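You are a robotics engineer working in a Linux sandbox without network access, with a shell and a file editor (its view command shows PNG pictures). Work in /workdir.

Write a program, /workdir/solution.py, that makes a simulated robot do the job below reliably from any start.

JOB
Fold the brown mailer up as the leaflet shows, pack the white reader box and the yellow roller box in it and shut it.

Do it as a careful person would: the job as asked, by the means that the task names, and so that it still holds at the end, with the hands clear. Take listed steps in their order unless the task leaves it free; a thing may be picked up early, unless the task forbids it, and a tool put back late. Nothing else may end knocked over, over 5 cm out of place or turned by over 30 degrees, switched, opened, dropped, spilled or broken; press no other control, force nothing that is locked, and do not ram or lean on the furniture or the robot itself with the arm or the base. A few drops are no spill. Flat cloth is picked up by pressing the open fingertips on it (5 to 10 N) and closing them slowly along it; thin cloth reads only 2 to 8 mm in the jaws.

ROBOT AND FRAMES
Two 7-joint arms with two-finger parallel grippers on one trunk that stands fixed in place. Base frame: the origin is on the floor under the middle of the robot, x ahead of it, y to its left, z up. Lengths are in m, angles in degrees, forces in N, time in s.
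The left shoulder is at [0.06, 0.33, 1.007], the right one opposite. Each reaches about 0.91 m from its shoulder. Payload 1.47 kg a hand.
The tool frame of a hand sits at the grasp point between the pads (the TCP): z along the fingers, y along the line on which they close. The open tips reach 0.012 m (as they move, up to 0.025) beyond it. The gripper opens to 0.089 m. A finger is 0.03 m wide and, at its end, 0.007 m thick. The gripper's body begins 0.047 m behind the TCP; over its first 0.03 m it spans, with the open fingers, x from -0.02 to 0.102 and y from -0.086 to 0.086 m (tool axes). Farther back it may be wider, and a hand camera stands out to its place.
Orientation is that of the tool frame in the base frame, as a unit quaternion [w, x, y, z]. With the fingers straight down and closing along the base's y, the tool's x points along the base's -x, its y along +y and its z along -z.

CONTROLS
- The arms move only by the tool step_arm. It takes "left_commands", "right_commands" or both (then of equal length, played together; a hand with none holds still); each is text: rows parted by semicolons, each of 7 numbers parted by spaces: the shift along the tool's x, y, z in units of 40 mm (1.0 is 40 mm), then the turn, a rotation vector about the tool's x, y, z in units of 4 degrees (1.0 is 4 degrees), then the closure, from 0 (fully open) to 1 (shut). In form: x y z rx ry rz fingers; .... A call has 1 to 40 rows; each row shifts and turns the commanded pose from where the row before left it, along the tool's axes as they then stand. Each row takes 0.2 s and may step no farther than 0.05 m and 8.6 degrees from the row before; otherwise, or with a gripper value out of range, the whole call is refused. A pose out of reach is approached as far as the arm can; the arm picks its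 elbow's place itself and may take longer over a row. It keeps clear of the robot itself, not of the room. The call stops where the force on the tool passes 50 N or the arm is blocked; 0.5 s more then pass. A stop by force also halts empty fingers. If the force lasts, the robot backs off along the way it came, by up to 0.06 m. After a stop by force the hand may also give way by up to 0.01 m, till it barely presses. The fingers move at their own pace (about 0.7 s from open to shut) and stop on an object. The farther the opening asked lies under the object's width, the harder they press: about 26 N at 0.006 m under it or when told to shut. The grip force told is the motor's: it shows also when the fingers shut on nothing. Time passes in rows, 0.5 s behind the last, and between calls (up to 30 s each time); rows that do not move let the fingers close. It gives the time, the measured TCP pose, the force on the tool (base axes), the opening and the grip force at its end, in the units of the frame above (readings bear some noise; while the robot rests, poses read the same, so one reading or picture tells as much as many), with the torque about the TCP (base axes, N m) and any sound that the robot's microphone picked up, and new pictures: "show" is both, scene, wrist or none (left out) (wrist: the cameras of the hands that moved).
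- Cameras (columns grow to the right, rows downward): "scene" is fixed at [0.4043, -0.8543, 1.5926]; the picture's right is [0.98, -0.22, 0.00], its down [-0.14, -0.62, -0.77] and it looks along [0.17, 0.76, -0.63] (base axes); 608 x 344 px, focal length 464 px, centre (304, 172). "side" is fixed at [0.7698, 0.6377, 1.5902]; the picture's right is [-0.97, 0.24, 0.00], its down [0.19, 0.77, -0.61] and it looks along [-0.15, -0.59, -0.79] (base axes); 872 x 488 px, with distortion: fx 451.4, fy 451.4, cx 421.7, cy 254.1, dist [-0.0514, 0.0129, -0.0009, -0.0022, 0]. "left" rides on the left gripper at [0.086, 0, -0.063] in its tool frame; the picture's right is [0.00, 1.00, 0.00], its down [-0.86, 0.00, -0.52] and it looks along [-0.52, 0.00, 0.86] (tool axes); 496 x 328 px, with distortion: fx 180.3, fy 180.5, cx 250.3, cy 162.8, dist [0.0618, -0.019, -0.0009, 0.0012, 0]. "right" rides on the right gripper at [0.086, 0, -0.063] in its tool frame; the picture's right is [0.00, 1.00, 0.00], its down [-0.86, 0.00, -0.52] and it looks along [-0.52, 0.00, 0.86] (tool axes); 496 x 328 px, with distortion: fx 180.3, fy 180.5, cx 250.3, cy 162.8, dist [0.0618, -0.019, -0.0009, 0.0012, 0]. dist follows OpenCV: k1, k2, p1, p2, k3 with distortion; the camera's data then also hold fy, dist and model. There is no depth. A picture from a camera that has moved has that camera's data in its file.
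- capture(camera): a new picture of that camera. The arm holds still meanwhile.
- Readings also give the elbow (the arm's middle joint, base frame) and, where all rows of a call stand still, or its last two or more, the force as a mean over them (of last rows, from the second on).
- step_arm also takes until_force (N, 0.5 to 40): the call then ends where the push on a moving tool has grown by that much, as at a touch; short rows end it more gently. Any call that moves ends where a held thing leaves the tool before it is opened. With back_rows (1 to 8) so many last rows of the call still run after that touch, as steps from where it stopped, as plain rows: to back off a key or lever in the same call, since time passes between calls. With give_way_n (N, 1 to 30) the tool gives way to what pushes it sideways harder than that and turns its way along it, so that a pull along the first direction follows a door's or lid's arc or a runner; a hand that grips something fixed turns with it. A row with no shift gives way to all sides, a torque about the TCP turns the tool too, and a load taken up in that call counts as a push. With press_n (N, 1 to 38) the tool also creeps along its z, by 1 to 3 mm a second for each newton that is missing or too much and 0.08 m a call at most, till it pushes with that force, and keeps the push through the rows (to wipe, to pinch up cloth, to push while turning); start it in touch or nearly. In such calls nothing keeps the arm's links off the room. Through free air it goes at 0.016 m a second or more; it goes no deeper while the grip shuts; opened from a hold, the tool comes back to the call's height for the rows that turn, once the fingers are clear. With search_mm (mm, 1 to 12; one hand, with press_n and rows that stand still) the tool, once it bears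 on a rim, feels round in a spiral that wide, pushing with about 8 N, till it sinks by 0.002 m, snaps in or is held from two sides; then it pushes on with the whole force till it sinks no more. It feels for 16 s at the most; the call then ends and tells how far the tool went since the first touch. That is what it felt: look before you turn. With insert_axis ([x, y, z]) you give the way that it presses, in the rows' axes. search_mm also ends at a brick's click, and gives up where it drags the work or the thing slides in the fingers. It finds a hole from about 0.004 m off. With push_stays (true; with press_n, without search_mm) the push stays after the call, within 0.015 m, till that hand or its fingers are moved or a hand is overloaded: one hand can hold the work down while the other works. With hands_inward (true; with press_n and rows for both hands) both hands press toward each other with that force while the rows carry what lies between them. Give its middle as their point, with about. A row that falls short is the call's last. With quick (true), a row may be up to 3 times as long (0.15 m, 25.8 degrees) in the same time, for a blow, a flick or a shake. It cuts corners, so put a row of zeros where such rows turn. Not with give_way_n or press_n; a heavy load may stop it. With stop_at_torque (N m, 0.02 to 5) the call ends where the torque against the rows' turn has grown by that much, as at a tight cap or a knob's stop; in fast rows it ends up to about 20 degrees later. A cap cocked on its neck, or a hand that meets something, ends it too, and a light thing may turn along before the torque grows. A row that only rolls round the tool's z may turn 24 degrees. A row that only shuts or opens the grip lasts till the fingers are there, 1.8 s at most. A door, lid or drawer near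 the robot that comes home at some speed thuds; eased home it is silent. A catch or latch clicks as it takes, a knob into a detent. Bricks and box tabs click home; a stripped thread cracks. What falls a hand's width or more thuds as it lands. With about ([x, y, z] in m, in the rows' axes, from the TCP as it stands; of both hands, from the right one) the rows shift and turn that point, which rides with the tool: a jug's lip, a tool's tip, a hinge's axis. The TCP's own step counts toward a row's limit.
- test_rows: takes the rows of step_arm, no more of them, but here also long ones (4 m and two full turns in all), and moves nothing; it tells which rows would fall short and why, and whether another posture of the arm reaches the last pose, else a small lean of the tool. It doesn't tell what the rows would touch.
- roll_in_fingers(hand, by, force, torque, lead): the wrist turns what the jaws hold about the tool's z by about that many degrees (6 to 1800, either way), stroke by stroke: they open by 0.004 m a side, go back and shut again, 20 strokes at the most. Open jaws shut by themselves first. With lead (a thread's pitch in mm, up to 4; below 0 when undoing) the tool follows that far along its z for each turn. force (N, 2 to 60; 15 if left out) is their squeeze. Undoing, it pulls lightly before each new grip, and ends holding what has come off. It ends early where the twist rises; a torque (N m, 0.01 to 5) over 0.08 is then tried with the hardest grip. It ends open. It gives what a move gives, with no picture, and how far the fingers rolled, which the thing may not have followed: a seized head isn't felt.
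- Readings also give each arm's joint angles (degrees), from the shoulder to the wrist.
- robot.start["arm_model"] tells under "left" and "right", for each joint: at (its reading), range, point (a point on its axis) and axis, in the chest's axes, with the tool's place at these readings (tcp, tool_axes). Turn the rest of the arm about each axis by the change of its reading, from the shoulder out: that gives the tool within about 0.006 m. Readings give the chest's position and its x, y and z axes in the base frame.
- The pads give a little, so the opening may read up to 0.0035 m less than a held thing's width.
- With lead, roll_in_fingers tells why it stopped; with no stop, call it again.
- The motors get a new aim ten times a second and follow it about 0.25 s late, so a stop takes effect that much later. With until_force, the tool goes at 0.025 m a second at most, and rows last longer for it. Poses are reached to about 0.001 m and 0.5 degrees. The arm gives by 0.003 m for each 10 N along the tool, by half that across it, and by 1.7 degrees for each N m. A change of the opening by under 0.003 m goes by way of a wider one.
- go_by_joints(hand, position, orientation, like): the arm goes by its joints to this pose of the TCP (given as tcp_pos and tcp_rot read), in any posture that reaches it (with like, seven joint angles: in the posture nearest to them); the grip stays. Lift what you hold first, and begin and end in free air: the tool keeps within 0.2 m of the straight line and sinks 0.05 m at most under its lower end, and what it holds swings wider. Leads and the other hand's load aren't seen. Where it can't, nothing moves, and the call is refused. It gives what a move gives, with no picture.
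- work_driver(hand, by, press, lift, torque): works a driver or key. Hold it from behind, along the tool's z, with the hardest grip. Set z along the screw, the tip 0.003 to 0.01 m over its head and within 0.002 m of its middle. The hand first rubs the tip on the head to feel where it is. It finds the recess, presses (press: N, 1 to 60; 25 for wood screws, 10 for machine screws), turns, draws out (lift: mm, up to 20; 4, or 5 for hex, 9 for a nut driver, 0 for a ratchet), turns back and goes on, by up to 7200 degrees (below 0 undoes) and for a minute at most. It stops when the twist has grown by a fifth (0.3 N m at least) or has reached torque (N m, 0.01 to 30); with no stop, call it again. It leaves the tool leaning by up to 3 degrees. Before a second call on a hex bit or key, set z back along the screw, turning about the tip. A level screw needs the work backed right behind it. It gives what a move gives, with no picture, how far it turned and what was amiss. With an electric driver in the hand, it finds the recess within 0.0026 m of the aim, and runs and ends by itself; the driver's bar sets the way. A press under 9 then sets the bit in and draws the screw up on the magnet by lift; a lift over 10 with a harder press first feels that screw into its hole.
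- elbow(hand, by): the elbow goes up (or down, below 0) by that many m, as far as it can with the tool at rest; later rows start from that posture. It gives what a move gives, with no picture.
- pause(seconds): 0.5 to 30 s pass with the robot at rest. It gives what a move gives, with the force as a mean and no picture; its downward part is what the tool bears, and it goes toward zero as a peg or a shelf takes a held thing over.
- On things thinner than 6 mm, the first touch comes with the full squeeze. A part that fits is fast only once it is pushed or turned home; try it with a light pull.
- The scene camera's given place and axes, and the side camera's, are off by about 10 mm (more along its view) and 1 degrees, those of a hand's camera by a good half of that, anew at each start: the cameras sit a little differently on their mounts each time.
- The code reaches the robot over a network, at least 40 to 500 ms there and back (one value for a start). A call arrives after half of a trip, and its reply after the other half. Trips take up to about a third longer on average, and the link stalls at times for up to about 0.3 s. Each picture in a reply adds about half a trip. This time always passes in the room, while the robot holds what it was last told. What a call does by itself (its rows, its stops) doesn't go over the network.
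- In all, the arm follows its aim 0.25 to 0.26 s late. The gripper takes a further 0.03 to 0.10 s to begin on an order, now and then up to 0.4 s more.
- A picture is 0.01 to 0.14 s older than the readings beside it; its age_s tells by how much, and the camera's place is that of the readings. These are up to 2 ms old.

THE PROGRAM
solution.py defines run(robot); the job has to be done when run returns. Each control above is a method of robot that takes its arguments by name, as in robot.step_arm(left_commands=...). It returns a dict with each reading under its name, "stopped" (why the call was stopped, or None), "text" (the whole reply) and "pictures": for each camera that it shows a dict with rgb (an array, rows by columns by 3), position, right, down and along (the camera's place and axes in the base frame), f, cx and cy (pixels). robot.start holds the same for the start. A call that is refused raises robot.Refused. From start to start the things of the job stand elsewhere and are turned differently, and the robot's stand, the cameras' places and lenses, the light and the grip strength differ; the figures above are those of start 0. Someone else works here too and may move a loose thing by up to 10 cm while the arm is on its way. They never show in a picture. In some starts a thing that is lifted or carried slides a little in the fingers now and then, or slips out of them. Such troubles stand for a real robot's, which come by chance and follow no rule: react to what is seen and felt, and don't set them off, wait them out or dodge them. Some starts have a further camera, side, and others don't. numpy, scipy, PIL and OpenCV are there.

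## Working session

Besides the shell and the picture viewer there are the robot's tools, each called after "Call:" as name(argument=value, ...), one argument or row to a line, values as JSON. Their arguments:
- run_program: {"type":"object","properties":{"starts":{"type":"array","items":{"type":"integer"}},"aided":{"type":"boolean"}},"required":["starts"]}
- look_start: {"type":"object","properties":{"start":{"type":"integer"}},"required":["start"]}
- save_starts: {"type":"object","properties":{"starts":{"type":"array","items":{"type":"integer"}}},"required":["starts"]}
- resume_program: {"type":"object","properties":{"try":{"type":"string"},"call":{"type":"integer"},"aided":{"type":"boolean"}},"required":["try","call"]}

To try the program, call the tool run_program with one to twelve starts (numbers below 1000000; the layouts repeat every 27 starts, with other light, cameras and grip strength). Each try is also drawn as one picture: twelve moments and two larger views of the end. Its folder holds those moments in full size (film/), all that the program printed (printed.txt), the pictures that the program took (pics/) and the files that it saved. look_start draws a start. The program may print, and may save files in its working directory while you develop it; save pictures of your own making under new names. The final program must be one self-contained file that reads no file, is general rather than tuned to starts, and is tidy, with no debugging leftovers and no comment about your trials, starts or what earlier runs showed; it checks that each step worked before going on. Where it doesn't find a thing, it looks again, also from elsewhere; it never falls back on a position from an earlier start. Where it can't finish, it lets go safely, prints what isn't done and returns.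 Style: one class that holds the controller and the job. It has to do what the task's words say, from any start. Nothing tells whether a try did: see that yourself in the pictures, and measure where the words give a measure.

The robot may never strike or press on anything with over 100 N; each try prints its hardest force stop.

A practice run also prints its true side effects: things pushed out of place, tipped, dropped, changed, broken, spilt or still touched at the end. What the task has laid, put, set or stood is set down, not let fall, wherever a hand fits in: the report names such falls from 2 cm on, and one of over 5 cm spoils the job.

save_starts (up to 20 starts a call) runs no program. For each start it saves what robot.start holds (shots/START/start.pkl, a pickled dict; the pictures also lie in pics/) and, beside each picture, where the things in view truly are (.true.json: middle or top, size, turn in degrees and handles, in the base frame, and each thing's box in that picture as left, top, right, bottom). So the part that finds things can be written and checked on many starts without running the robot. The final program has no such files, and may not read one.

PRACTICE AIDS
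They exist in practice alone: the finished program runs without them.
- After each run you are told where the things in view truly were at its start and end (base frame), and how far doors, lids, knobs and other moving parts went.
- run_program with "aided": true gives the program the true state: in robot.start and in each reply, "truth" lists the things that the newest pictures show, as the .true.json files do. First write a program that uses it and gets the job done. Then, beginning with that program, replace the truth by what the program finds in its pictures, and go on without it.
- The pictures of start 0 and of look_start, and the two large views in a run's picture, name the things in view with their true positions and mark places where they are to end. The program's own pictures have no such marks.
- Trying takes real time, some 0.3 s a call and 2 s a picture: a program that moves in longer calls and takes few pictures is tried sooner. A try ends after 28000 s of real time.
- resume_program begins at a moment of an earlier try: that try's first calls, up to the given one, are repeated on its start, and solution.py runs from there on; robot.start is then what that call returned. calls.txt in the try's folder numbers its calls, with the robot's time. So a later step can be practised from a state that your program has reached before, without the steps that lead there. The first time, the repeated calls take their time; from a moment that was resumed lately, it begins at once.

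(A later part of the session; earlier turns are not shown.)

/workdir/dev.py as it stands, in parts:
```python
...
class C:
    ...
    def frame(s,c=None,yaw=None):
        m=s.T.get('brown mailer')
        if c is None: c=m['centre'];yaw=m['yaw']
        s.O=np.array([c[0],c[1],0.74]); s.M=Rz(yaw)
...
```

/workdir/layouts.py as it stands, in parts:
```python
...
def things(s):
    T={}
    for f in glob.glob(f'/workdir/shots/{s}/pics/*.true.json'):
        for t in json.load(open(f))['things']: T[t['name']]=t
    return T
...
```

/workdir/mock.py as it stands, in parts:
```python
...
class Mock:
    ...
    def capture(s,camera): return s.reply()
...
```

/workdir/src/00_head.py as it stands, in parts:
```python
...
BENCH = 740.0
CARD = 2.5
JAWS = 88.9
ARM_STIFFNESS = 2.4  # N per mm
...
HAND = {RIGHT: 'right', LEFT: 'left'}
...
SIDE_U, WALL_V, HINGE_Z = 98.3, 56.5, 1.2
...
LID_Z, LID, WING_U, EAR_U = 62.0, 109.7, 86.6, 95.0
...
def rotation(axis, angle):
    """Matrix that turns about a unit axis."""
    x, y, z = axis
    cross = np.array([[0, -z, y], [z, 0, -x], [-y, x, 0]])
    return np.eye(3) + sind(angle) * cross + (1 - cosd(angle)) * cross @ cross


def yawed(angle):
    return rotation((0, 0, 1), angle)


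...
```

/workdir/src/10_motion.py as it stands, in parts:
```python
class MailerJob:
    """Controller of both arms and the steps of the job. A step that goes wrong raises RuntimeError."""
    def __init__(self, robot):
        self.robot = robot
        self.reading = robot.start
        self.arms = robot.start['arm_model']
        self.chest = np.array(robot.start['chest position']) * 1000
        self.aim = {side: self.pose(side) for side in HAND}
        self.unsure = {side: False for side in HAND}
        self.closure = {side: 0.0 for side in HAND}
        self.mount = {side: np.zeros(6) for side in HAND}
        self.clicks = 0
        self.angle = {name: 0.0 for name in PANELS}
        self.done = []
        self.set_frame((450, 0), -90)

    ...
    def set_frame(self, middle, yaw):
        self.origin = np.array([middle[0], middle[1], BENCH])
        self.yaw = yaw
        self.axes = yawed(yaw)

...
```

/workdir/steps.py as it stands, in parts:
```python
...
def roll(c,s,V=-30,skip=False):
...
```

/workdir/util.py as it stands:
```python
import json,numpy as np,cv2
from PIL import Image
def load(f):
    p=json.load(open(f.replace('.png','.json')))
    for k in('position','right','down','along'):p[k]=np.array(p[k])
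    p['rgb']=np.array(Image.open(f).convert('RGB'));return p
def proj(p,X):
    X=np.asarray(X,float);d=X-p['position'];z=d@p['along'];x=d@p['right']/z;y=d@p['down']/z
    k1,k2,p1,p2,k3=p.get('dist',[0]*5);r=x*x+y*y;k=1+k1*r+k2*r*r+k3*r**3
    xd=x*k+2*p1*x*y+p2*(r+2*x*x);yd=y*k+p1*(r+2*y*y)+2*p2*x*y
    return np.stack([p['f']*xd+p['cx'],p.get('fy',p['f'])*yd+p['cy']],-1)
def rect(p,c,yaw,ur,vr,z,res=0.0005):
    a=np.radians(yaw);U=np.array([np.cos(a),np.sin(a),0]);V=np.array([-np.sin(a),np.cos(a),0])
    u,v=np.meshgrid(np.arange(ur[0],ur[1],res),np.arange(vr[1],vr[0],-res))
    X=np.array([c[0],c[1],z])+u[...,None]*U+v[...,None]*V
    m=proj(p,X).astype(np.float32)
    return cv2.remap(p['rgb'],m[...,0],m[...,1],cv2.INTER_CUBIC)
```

View /workdir/v/a.png

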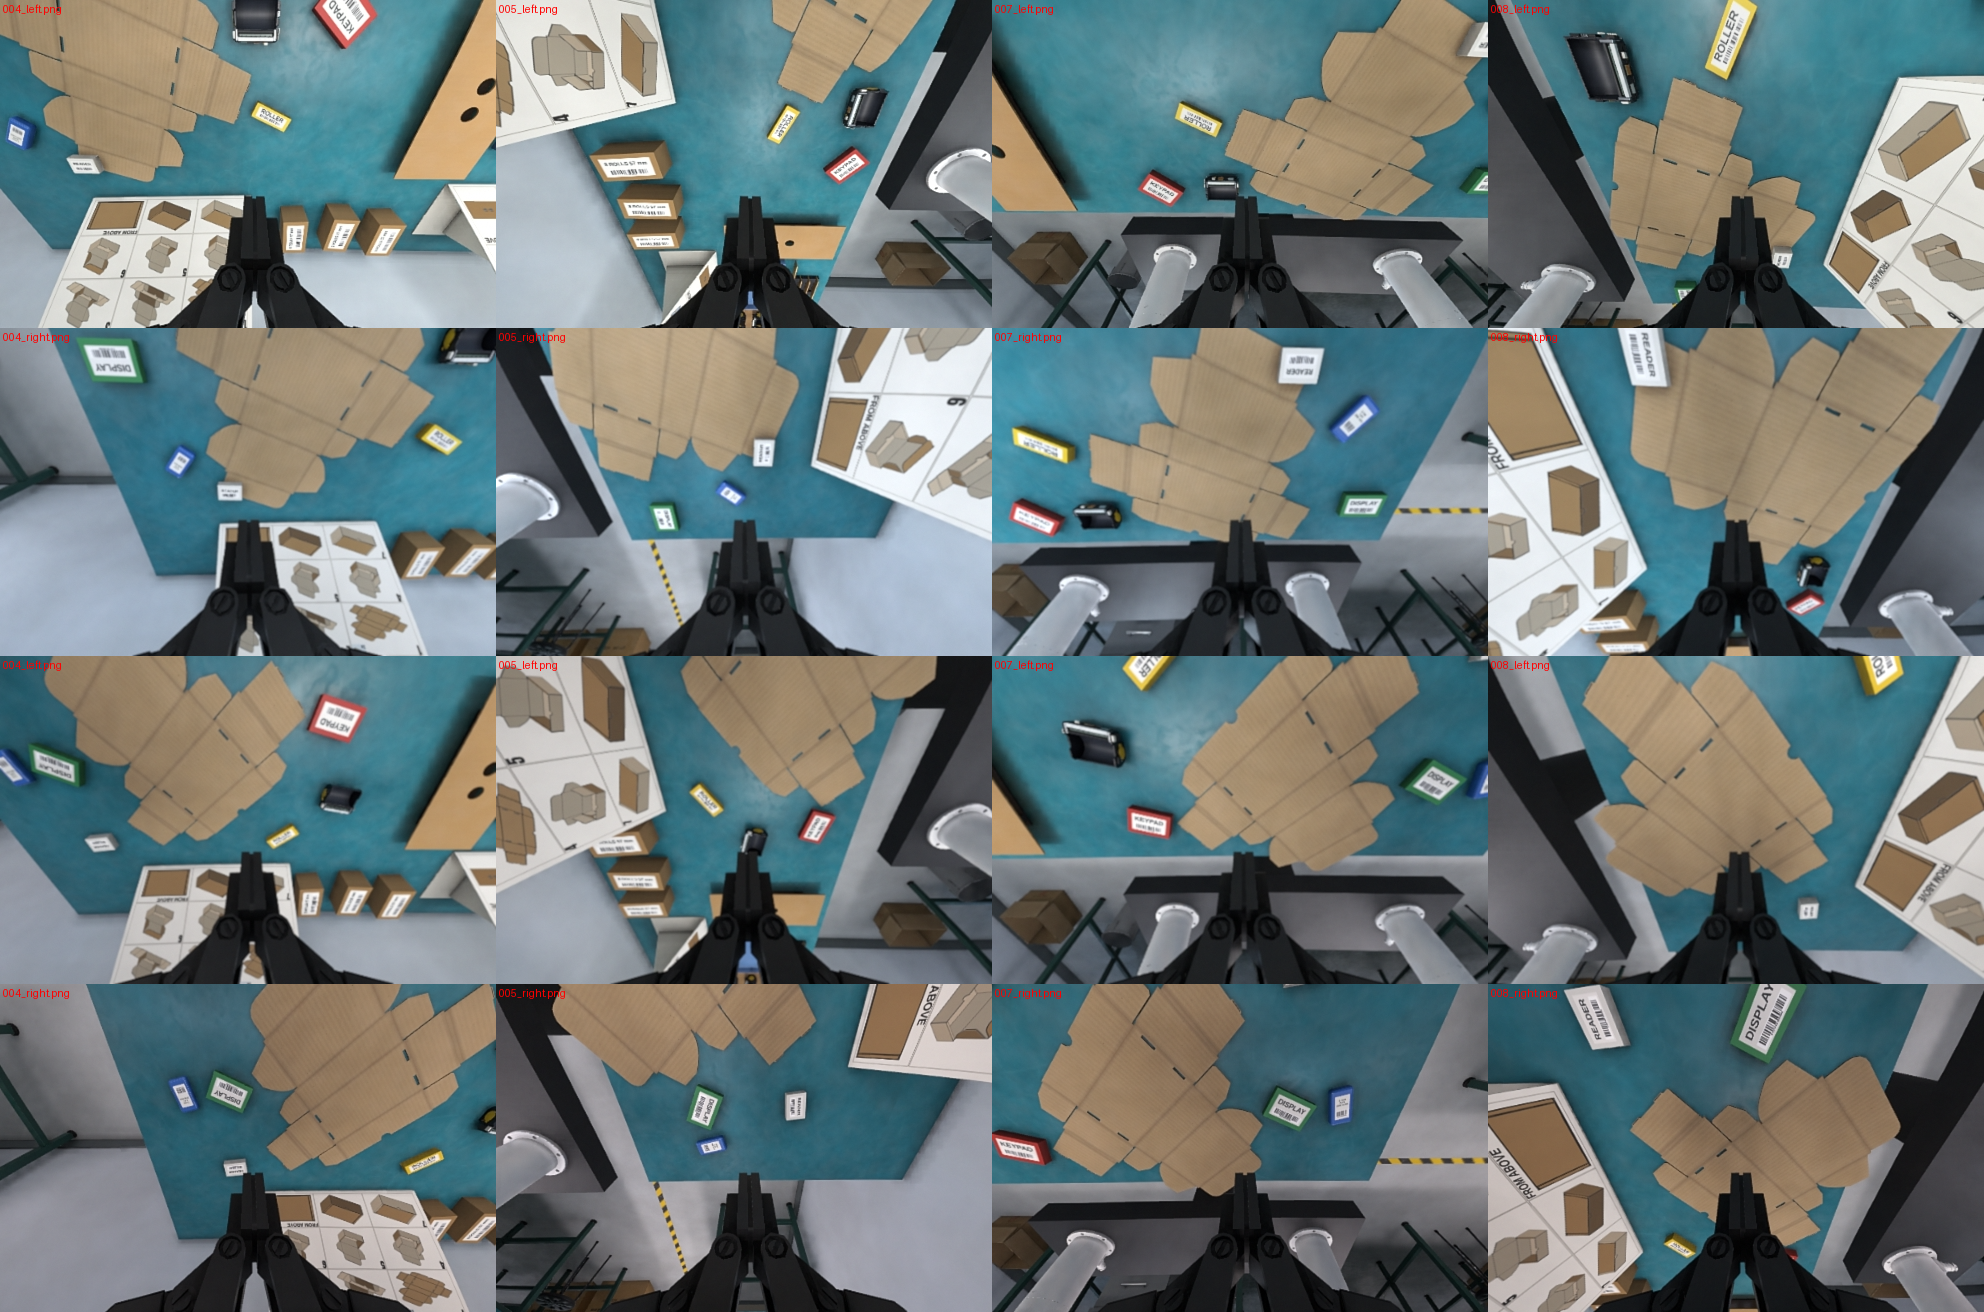

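```bash
cd /workdir; cat > src/05_model.py <<'E'

def blank_panels():
    """Each panel of the flat blank: its parent, a point of its crease, the way out from it, and its outline."""
    def both(half):
        return half + [(-u, v) for u, v in reversed(half)]

    panels = {
        'base': (None, (0, 0), (0, 1), both([(SIDE_U, -WALL_V), (SIDE_U, WALL_V)])),
        'front wall': ('base', (0, -WALL_V), (0, -1), both(
            [(EAR_U, -WALL_V), (EAR_U, -116.7), (11, -116.7), (9.5, -111.2), (5.5, -107.2)])),
        'back wall': ('base', (0, WALL_V), (0, 1), both([(EAR_U, WALL_V), (EAR_U, 117.3)])),
        'lid': ('back wall', (0, 117.3), (0, 1), both([(WING_U, 117.3), (WING_U, 227)])),
        'tuck flap': ('lid', (0, 227), (0, 1), both([(82, 227), (82, 259), (79, 270), (71, 278), (60, 281)])),
    }
    ear = [(EAR_U, 59.5), (147, 59.5), (147, 99), (122, 114), (EAR_U, 115)]
    wing = [(WING_U, 121), (110, 131), (128, 149), (138, 167), (138, 203), (WING_U, 221)]
    inner = [(166.2, 53.5), (224.5, 51), (224.5, 41), (227, 40), (227, 20), (224.5, 19)]
    for side, hand in HAND.items():
        half = {
            'front ear': ('front wall', EAR_U, [(u, -v) for u, v in ear]),
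            'back ear': ('back wall', EAR_U, ear),
            'lid wing': ('lid', WING_U, wing),
            'outer wall': ('base', SIDE_U, [(SIDE_U, -57.5), (159.3, -57.5), (159.3, 57.5), (SIDE_U, 57.5)]),
            'wall top': (hand + ' outer wall', 159.3, [(159.3, -57.5), (166.2, -53.5), (166.2, 53.5), (159.3, 57.5)]),
            'inner wall': (hand + ' wall top', 166.2, inner + [(u, -v) for u, v in reversed(inner)]),
        }
        for name, (parent, crease, outline) in half.items():
            panels[hand + ' ' + name] = (parent, (side * crease, 0), (side, 0), [(side * u, v) for u, v in outline])
    return panels


def rim_points(outline, spacing=4):
    """Points along a closed outline in the card's middle plane, and the outline's direction at each."""
    points, tangents = [], []
    for start, end in zip(np.array(outline, float), np.roll(outline, -1, axis=0)):
        length = np.linalg.norm(end - start)
        count = int(np.ceil(length / spacing))
        points += [start + (end - start) * (index + 0.5) / count for index in range(count)]
        tangents += [(end - start) / length] * count
    return np.c_[points, np.full(len(points), CARD / 2)], np.c_[tangents, np.zeros(len(points))]


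PANELS = blank_panels()
RIMS = {name: rim_points(panel[3]) for name, panel in PANELS.items()}
E
cat > src/20_vision.py <<'E'

    # ---------------------------------------------------------------- pictures

    def view(self, camera, picture):
        """A picture with its camera's data, sorted by colour into card, bench and the rest."""
        red, green, blue = cv2.split(cv2.GaussianBlur(picture['rgb'].astype(np.float32), (0, 0), 0.6))
        light = red + green + blue + 15
        warmth, greenness = (red - blue) / light, (green - (red + blue) / 2) / light
        card = (warmth > 0.06) & (warmth < 0.32) & (np.abs(greenness) < 0.055)
        bench = (green - red > 0.09 * light) & (np.abs(blue - green) < 0.55 * (green - red))
        window = np.ones((5, 5), np.uint8)
        return dict(
            camera=camera, rgb=picture['rgb'], card=card, bench=bench, dark=light < 130,
            warmth=warmth, greenness=greenness, light=light,
            level=red - blue - (cv2.dilate(red - blue, window) + cv2.erode(red - blue, window)) / 2,
            position=np.array(picture['position']) * 1000,
            axes=np.column_stack([picture['right'], picture['down'], picture['along']]),
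            focal=np.array([picture['f'], picture.get('fy', picture['f'])]),
            centre=np.array([picture['cx'], picture['cy']]), dist=picture.get('dist', np.zeros(5)))

    def shots(self, *sides):
        """New views from the cameras of these hands."""
        return [self.view(HAND[side], self.robot.capture(camera=HAND[side])['pictures'][HAND[side]])
                for side in sides]

    def project(self, view, points, mount=None):
        """Pixels of points of the robot's frame, allowing for how the camera really sits on its mount."""
        mount = self.mount[view['camera']] if mount is None else mount
        local = ((points - view['position']) @ view['axes'] - mount[:3])
        local = local @ Rotation.from_rotvec(mount[3:], degrees=True).as_matrix()
        flat = local[..., :2] / np.maximum(local[..., 2:], np.linalg.norm(local[..., :2], axis=-1)[..., None] / 1.9)
        x, y = flat[..., 0], flat[..., 1]
        k1, k2, p1, p2, k3 = view['dist']
        square = x * x + y * y
        radial = 1 + square * (k1 + square * (k2 + square * k3))
        bent = np.stack([x * radial + 2 * p1 * x * y + p2 * (square + 2 * x * x),
                         y * radial + 2 * p2 * x * y + p1 * (square + 2 * y * y)], -1)
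        return bent * view['focal'] + view['centre']

    @staticmethod
    def sample(image, pixels, outside=0.0):
        pixels = np.asarray(pixels, np.float32)
        table = pixels.reshape(len(pixels), -1, 2)
        values = cv2.remap(image.astype(np.float32), table[..., 0], table[..., 1], cv2.INTER_LINEAR,
                           borderMode=cv2.BORDER_CONSTANT, borderValue=outside)
        return values.reshape(pixels.shape[:-1])

    # ---------------------------------------------------------------- the card model

    def state(self):
        return dict(self.angle, x=self.origin[0], y=self.origin[1], yaw=self.yaw)

    def adopt(self, state):
        self.angle = {name: float(state[name]) for name in PANELS}
        self.set_frame((state['x'], state['y']), state['yaw'])

    @staticmethod
    def placed(state):
        """For each panel, the turn and the shift that take it from the flat blank into the robot's frame."""
        frames = {'base': (yawed(state['yaw']), np.array([state['x'], state['y'], BENCH]))}
        for name, (parent, crease, (out_u, out_v), _) in PANELS.items():
            if parent:
                turn, shift = frames[parent]
                fold, pivot = rotation((out_v, -out_u, 0), state[name]), np.array([*crease, CARD / 2])
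                frames[name] = turn @ fold, shift + turn @ (pivot - fold @ pivot)
        return frames

    def rims(self, state):
        """Points along the rims of all panels, the rims' directions, and the panels' normals."""
        frames = self.placed(state)
        parts = [(RIMS[name][0] @ turn.T + shift, RIMS[name][1] @ turn.T,
                  np.broadcast_to(turn[:, 2], RIMS[name][0].shape)) for name, (turn, shift) in frames.items()]
        return [np.vstack(part) for part in zip(*parts)]

    def silhouette(self, view, state):
        points, _, normals = self.rims(state)
        mask = np.zeros(view['card'].shape, np.uint8)
        ends = np.cumsum([len(RIMS[name][0]) for name in PANELS])[:-1]
        for face in (-CARD / 2, CARD / 2):
            for outline in np.split(self.project(view, points + face * normals), ends):
                cv2.fillPoly(mask, [np.int32(np.round(outline * 8))], 1, shift=3)
        return mask

    def overlap(self, views, state):
        """How much card, less how much bench, the model covers."""
        total = 0
        for view in views:
            mask = self.silhouette(view, state) > 0
            total += 1.2 * view['card'][mask].sum() - 0.8 * view['bench'][mask].sum() - 0.2 * mask.sum()
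        return total

    def match_outline(self, view, state, reach):
        """Pair points of the model's outline with the nearest border of the card in a view.

        Gives the points' numbers, faces, outward directions, partners and weights, and how many showed at all."""
        points, tangents, normals = self.rims(state)
        pixels = self.project(view, points)
        along = self.project(view, points + tangents) - pixels
        scale = np.linalg.norm(along, axis=1) + 1e-9
        outward = np.c_[along[:, 1], -along[:, 0]] / scale[:, None]
        lift = ((self.project(view, points + normals * CARD / 2) - pixels) * outward).sum(1)
        steps = np.abs(lift)[:, None, None] + np.array([1.6, 3.2])[:, None]
        mask = self.silhouette(view, state)
        ahead, behind = (self.sample(mask, pixels[:, None] + way * steps * outward[:, None], 0.5).mean(1)
                         for way in (1, -1))
        index = np.flatnonzero((np.minimum(ahead, behind) < 0.05) & (np.maximum(ahead, behind) > 0.95))
        if not len(index):
            return None
        way = np.sign(behind - ahead)[index]
        outward, face = outward[index] * way[:, None], np.sign(lift[index] * way) * CARD / 2
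        pixels = pixels[index] + outward * np.abs(lift[index])[:, None]

        limit = np.maximum(reach * view['focal'][0] / np.linalg.norm(points[index] - view['position'], axis=1), 2)
        span = np.ceil(min(limit.max(), 25)) + 2
        offsets = np.arange(-span, span + 0.1, 0.5)
        probes = pixels[:, None] + offsets[:, None] * outward[:, None]
        level, card, bench, dark = (self.sample(view[name], probes, outside) for name, outside in
                                    (('level', 0), ('card', 0), ('bench', 0), ('dark', 1)))
        before, after = level[:, 4:-5], level[:, 5:-4]
        border = (before > 0) & (after <= 0) & (card[:, :-9] > 0.5) & (card[:, 9:] < 0.5)
        weight = border * np.where(bench[:, 9:] > 0.5, 1.0, np.where(dark[:, 9:] > 0.3, 0.0, 0.25))
        place = offsets[4:-5] + 0.5 * before / np.where(border, before - after, 1)
        merit = weight * np.maximum(1 - 0.8 * np.abs(place) / limit[:, None], 0) * (np.abs(place) < limit[:, None])
        best = np.arange(len(index)), merit.argmax(1)
        hit = merit[best] > 0
        middle = len(offsets) // 2
        showing = ((card + bench)[:, [middle - 5, middle + 5]] > 0.5).all(1) | hit
        partners = pixels + place[best][:, None] * outward
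        weight = weight[best] * np.minimum(4 * scale[index], 2) / 2
        return index[hit], face[hit], outward[hit], partners[hit], weight[hit], showing.sum()

    def fit(self, views, state, spread, calibrate=False, reaches=(12, 8, 5, 3, 2, 2), prior=None):
        """Refine the values named in spread, which says how far off each may be, till the outlines agree.

        Gives the new state, the share of the visible outline that agrees, and what doubt remains in each value."""
        state, prior, names = dict(state), prior or state, list(spread)
        cameras = sorted({view['camera'] for view in views}) if calibrate else []
        sigma = np.r_[list(spread.values()), [6, 6, 6, 0.7, 0.7, 0.7] * len(cameras)]
        for reach in reaches:
            offset = np.concatenate([[state[name] - prior[name] for name in names]]
                                    + [self.mount[camera] for camera in cameras])
            normal, gradient = np.diag(sigma ** -2.0), -offset / sigma ** 2
            models = [self.rims(state)] + [self.rims(dict(state, **{name: state[name] + 0.1})) for name in names]
            agreeing, showing = 0, 1
            for view in views:
                pairs = self.match_outline(view, state, reach)
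                if pairs is None or not len(pairs[0]):
                    continue
                index, face, outward, partners, weight, shown = pairs
                points = [model[0][index] + face[:, None] * model[2][index] for model in models]
                pixels = self.project(view, points[0])
                moved = [self.project(view, other) for other in points[1:]]
                for camera in cameras:
                    moved += [self.project(view, points[0], self.mount[camera] + step)
                              if camera == view['camera'] else pixels for step in 0.1 * np.eye(6)]
                jacobian = ((np.array(moved) - pixels) * outward).sum(2).T / 0.1
                error = ((partners - pixels) * outward).sum(1)
                pixel = np.linalg.norm(points[0] - view['position'], axis=1) / view['focal'][0]
                noise = np.hypot(0.5, 0.5 / pixel)
                weight = weight / (1 + (error / (noise * reach / 2)) ** 2) / noise ** 2 / 6
                normal = normal + jacobian.T @ (jacobian * weight[:, None])
                gradient = gradient + jacobian.T @ (weight * error)
                agreeing, showing = agreeing + (np.abs(error) < 2.5 * noise).sum(), showing + shown
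            change = np.linalg.solve(normal, gradient)
            for name, step in zip(names, change):
                state[name] += step
            for camera, step in zip(cameras, change[len(names):].reshape(-1, 6)):
                self.mount[camera] = self.mount[camera] + step
        return state, agreeing / showing, dict(zip(names, np.sqrt(np.diag(np.linalg.inv(normal)))))

    def find_blank(self, views):
        """Place and yaw at which the flat blank's shape best matches the card seen on the bench."""
        grid = self.bench_grid(6, CARD)
        evidence = sum(self.sample(view['card'] * 1.0 - view['bench'], self.project(view, grid)) for view in views)
        evidence = np.pad(np.clip(evidence, -1, 1), 50).astype(np.float32)
        best = (0, None)
        for yaw in range(-180, 180, 4):
            shape = np.zeros((101, 101), np.uint8)
            for panel in PANELS.values():
                corners = np.array(panel[3]) @ yawed(yaw)[:2, :2].T / 6 + 50
                cv2.fillPoly(shape, [np.int32(np.round(corners[:, ::-1]))], 1)
            template = 2.0 * shape - cv2.dilate(shape, np.ones((7, 7), np.uint8))
            score = cv2.matchTemplate(evidence, template.astype(np.float32), cv2.TM_CCORR) / shape.sum()
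            cell = np.unravel_index(score.argmax(), score.shape)
            if score[cell] > best[0]:
                best = score[cell], dict({name: 0.0 for name in PANELS}, x=grid[cell][0], y=grid[cell][1], yaw=yaw)
        return best[1] if best[0] > 0.75 else None

    @staticmethod
    def bench_grid(cell, height=0.0):
        x, y = np.meshgrid(np.arange(*AREA[0], cell), np.arange(*AREA[1], cell), indexing='ij')
        return np.stack([x, y, np.full(x.shape, BENCH + height)], -1)
E
sed -i 's/^CARD = 2.5/CARD = 3.0/; s/^JAWS = 88.9/JAWS = 88.9\nAREA = ((120, 1000), (-620, 620))  # the part of the bench that is searched, in x and y/' src/00_head.py
sed -i "s/self.mount = {side: np.zeros(6) for side in HAND}/self.mount = {hand: np.zeros(6) for hand in HAND.values()}/" src/10_motion.py
cat > build.py <<'E'
import glob
open('/workdir/solution.py','w').write(''.join(open(f).read() for f in sorted(glob.glob('/workdir/src/*.py'))))
E
cat > off.py <<'E'
import sys,glob,time,pickle; sys.path.insert(0,'/workdir')
import build, solution as S, numpy as np, cv2
from util import load
from layouts import things
from mock import Mock
np.set_printoptions(suppress=True,precision=2,linewidth=200)
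def job(): return S.MailerJob(Mock(verbose=False))
def views(j,files): return [j.view(f[:-4].split('_')[-1],load(f)) for f in files]
def draw(j,v,st,k=2):
    im=cv2.resize(v['rgb'][...,::-1],None,fx=k,fy=k,interpolation=cv2.INTER_CUBIC)
    P=j.project(v,j.rims(st)[0])
    for p in P: cv2.circle(im,tuple(np.int32((p+.5)*k)),0,(0,0,255),-1)
    r=j.match_outline(v,st,2)
    if r is not None:
        for p,w in zip(r[3],r[4]): cv2.circle(im,tuple(np.int32((p+.5)*k)),1,(0,255,0),-1)
    return im
E
cat > t1.py <<'E'
from off import *
for s in (1,2,5,13):
    j=job(); V=views(j,sorted(glob.glob(f'runs/042_start{s}/pics/00[4-9]_[lr]*.png'))); t=time.time()
    st=j.find_blank(V); t1=time.time()-t
    st,q,sg=j.fit(V,st,dict(x=30,y=30,yaw=10),True,(20,14,10,6,4,3,2,2)); m=things(s)['brown mailer']
    print(s,'%.1f %.1f %.2f'%(st['x'],st['y'],st['yaw']),m['centre'],m['yaw'],'q %.2f'%q,np.array(list(sg.values())),j.mount['left'],j.mount['right'],'%.1f %.1f'%(t1,time.time()-t))
    pickle.dump((st,j.mount),open(f'/tmp/cal{s}.pkl','wb'))
    # mosaic
    u,v=np.meshgrid(np.arange(0,240,.25),np.arange(295,-130,-.25)); acc=globals().setdefault('acc',np.zeros(u.shape)); wt=globals().setdefault('wt',np.zeros(u.shape)+1e-6)
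    for w in V:
      for sd in(1,-1):
        X=np.stack([sd*u,v,u*0+1.5],-1)@S.yawed(st['yaw']).T+[st['x'],st['y'],740]; px=j.project(w,X)
        ok=j.sample((w['card']|w['bench']|(cv2.dilate(w['card']*np.uint8(1),np.ones((5,5)))&cv2.dilate(w['bench']*np.uint8(1),np.ones((5,5)))>0)),px); d=X-w['position']; k=ok*(np.abs(d[...,2])/np.linalg.norm(d,axis=2)**2*300)**4
        acc+=k*j.sample(w['rgb'][...,0]*1.-w['rgb'][...,2],px); wt+=k
im=acc/wt; pickle.dump(im,open('/tmp/mosaic.pkl','wb'))
g=cv2.cvtColor(np.uint8(np.clip(im*1.4+140,0,255)),cv2.COLOR_GRAY2BGR)
for p in S.PANELS.values(): cv2.polylines(g,[np.int32([(a*4,(295-b)*4) for a,b in p[3]])],1,(0,0,255))
cv2.imwrite('v/a.png',np.rot90(g,-1))
E
python t1.py
```

```text
1 382.8 -58.6 -111.38 [0.382, -0.059, 0.741] -111.0 q 0.98 [0.11 0.15 0.05] [-1.8  -3.54  3.93  0.16  0.07 -0.51] [ 0.79 -1.23  6.42 -0.04  0.53  0.56] 0.2 0.7
2 508.7 -12.9 -92.92 [0.509, -0.014, 0.741] -93.0 q 0.97 [0.11 0.12 0.04] [-3.19 -1.1   2.07 -0.05 -0.24  0.19] [-2.14 -7.52 -7.28 -0.85 -0.66  0.35] 0.2 0.5
5 505.5 69.6 131.76 [0.505, 0.07, 0.742] 132.0 q 0.97 [0.12 0.11 0.04] [ 0.4  -2.74  0.05  0.63  0.01  0.22] [-1.64  0.61  0.31  0.15  0.09  0.52] 0.2 0.6
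13 468.7 30.9 -120.76 [0.469, 0.032, 0.742] -121.0 q 0.98 [0.11 0.12 0.04] [-0.79 -0.66  2.85  0.1   0.13 -0.5 ] [ 2.2   0.81 16.16 -0.08  0.13 -0.19] 0.2 0.6
```

View /workdir/v/a.png

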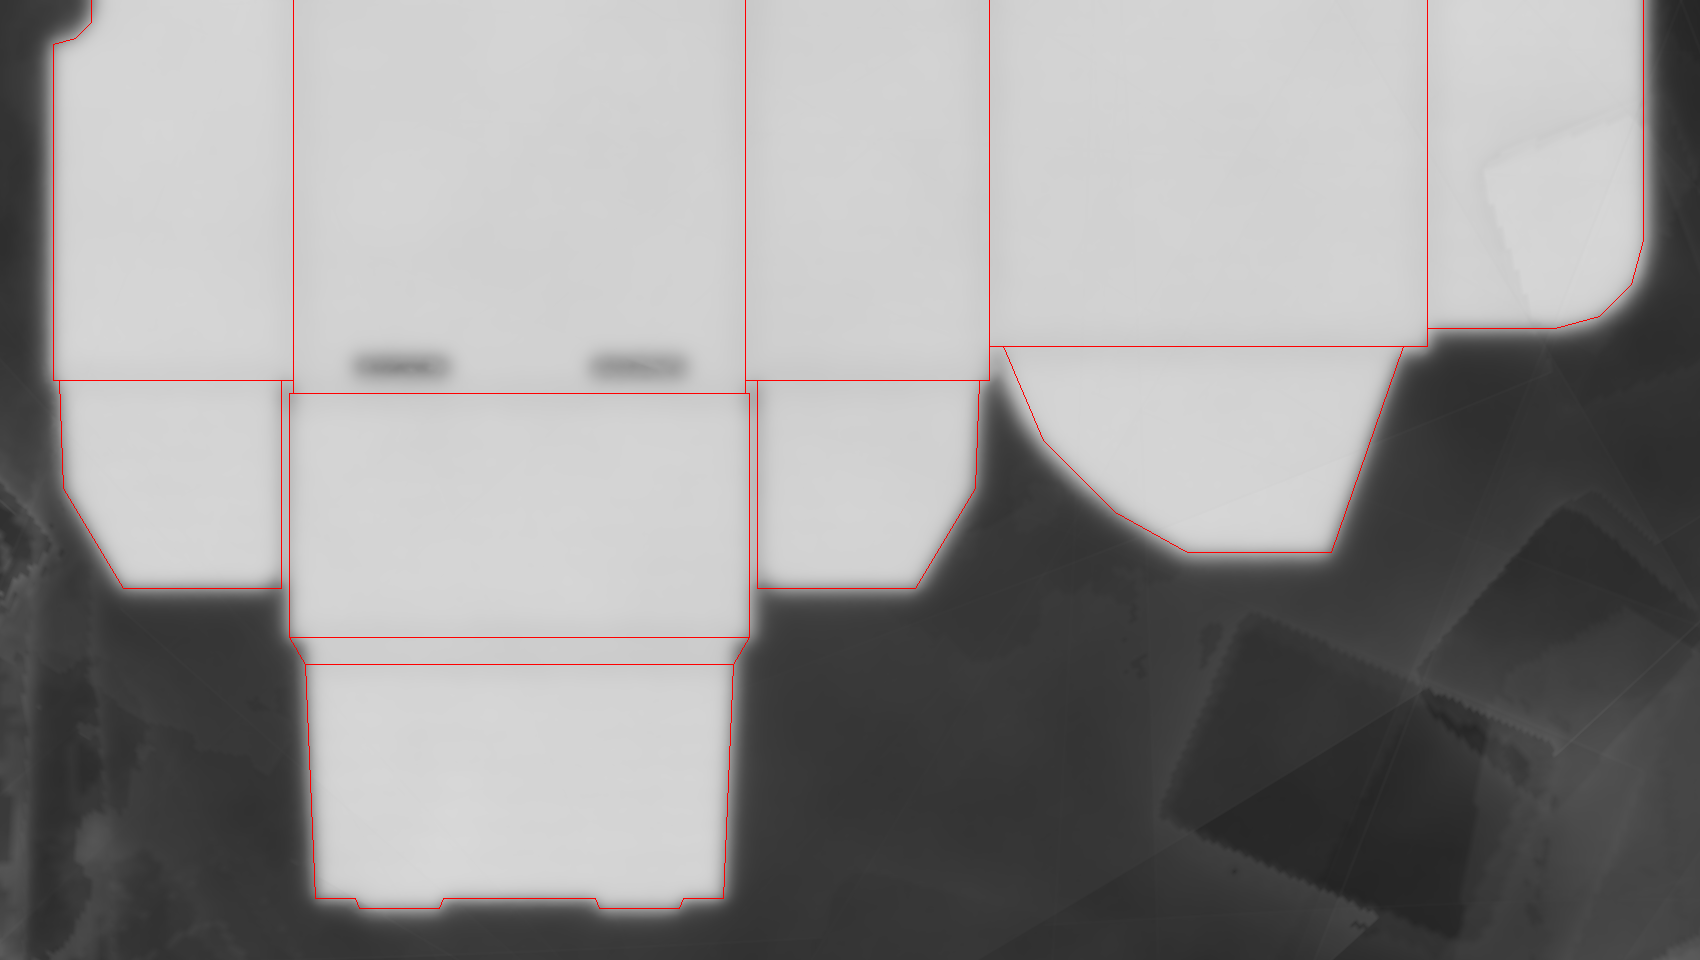

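```bash
cd /workdir && ls && cat build.py && cat src/00_head.py src/05_model.py
```

```text
__pycache__
build.py
dev.py
handview.py
kin.py
layouts.py
m.py
m2.py
mock.py
mont.py
off.py
old_steps.py
ov.py
pics
runs
shots
solution.py
src
start0
steps.py
steps_041.py
t1.py
util.py
v
import glob
open('/workdir/solution.py','w').write(''.join(open(f).read() for f in sorted(glob.glob('/workdir/src/*.py'))))
"""Fold a roll-end mailer, pack the reader box and the roller box in it and shut it.

Lengths are in mm and angles in degrees. The mailer's frame has its origin on the bench under the
middle of the base panel, u to the right, v toward the lid and z up. A waypoint is a tuple of the
TCP's position, the tool's axes (both in the robot's frame) and the closure of the jaws.
"""
import cv2
import numpy as np
from scipy import ndimage
from scipy.spatial.transform import Rotation

BENCH = 740.0
CARD = 3.0
JAWS = 88.9
AREA = ((120, 1000), (-620, 620))  # the part of the bench that is searched, in x and y
ARM_STIFFNESS = 2.4  # N per mm
RIGHT, LEFT = 1, -1
HAND = {RIGHT: 'right', LEFT: 'left'}

# Creases of the blank, and the heights and lengths that follow from them.
SIDE_U, WALL_V, HINGE_Z = 98.3, 56.5, 1.2
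OUTER, TOP, STRIP = 61.0, 6.9, 128.0
LID_Z, LID, WING_U, EAR_U = 62.0, 109.7, 86.6, 95.0
RIM_U, RIM_Z = 95.0, 63.5

# The things to pack: the hand that fetches each, its size and its place along u in the mailer.
GOODS = {
    'white reader box': (RIGHT, (56, 40, 18), 28),
    'yellow roller box': (LEFT, (78, 30, 18), -26),
}

# Corners of the shut fingertips in tool axes, from the middle of their end.
FINGER_CORNERS = np.array([[x, side * y, -h] for x in (-15, 15) for side in (-1, 1)
                           for y, h in ((4.6, 0), (11.5, 7.5))])


def sind(angle):
    return np.sin(np.radians(angle))


def cosd(angle):
    return np.cos(np.radians(angle))


def heading(angle):
    return np.array([cosd(angle), sind(angle)])


def wrap(angle, period=360):
    return (angle + period / 2) % period - period / 2


def rotation(axis, angle):
    """Matrix that turns about a unit axis."""
    x, y, z = axis
    cross = np.array([[0, -z, y], [z, 0, -x], [-y, x, 0]])
    return np.eye(3) + sind(angle) * cross + (1 - cosd(angle)) * cross @ cross


def yawed(angle):
    return rotation((0, 0, 1), angle)


def blend(first, second, share):
    """Axes part of the way from the first to the second."""
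    return first @ Rotation.from_rotvec(share * Rotation.from_matrix(first.T @ second).as_rotvec()).as_matrix()


def downward(camera, lean=0, toward=0):
    """Tool axes with the fingers down, the camera on one bearing and the wrist leaning toward another."""
    return yawed(toward) @ rotation((0, 1, 0), lean) @ yawed(camera - toward) @ np.diag([1., -1, -1])


def sideways(wrist, camera):
    """Tool axes with the wrist in one direction from the fingers and the camera nearest to another."""
    z = -np.array(wrist, float) / np.linalg.norm(wrist)
    x = np.array(camera, float) - z * (z @ camera)
    x /= np.linalg.norm(x)
    return np.column_stack([x, np.cross(z, x), z])


def tip_reach(closure):
    """How far the fingertips stand out beyond the TCP."""
    return np.sqrt(55 ** 2 - (JAWS * (1 - closure) / 2 - 9) ** 2) - 30.04


def closure_for(width):
    return 1 - width / JAWS


def touching(point, push, axes):
    """Place of the shut fingertips at which they just reach a card's face at the point."""
    push = np.array(push, float) / np.linalg.norm(push)
    return np.array(point, float) - push * (CARD / 2 + (FINGER_CORNERS @ axes.T @ push).max())


def blank_panels():
    """Each panel of the flat blank: its parent, a point of its crease, the way out from it, and its outline."""
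    def both(half):
        return half + [(-u, v) for u, v in reversed(half)]

    panels = {
        'base': (None, (0, 0), (0, 1), both([(SIDE_U, -WALL_V), (SIDE_U, WALL_V)])),
        'front wall': ('base', (0, -WALL_V), (0, -1), both(
            [(EAR_U, -WALL_V), (EAR_U, -116.7), (11, -116.7), (9.5, -111.2), (5.5, -107.2)])),
        'back wall': ('base', (0, WALL_V), (0, 1), both([(EAR_U, WALL_V), (EAR_U, 117.3)])),
        'lid': ('back wall', (0, 117.3), (0, 1), both([(WING_U, 117.3), (WING_U, 227)])),
        'tuck flap': ('lid', (0, 227), (0, 1), both([(82, 227), (82, 259), (79, 270), (71, 278), (60, 281)])),
    }
    ear = [(EAR_U, 59.5), (147, 59.5), (147, 99), (122, 114), (EAR_U, 115)]
    wing = [(WING_U, 121), (110, 131), (128, 149), (138, 167), (138, 203), (WING_U, 221)]
    inner = [(166.2, 53.5), (224.5, 51), (224.5, 41), (227, 40), (227, 20), (224.5, 19)]
    for side, hand in HAND.items():
        half = {
            'front ear': ('front wall', EAR_U, [(u, -v) for u, v in ear]),
            'back ear': ('back wall', EAR_U, ear),
            'lid wing': ('lid', WING_U, wing),
            'outer wall': ('base', SIDE_U, [(SIDE_U, -57.5), (159.3, -57.5), (159.3, 57.5), (SIDE_U, 57.5)]),
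            'wall top': (hand + ' outer wall', 159.3, [(159.3, -57.5), (166.2, -53.5), (166.2, 53.5), (159.3, 57.5)]),
            'inner wall': (hand + ' wall top', 166.2, inner + [(u, -v) for u, v in reversed(inner)]),
        }
        for name, (parent, crease, outline) in half.items():
            panels[hand + ' ' + name] = (parent, (side * crease, 0), (side, 0), [(side * u, v) for u, v in outline])
    return panels


def rim_points(outline, spacing=4):
    """Points along a closed outline in the card's middle plane, and the outline's direction at each."""
    points, tangents = [], []
    for start, end in zip(np.array(outline, float), np.roll(outline, -1, axis=0)):
        length = np.linalg.norm(end - start)
        count = int(np.ceil(length / spacing))
        points += [start + (end - start) * (index + 0.5) / count for index in range(count)]
        tangents += [(end - start) / length] * count
    return np.c_[points, np.full(len(points), CARD / 2)], np.c_[tangents, np.zeros(len(points))]


PANELS = blank_panels()
RIMS = {name: rim_points(panel[3]) for name, panel in PANELS.items()}
```

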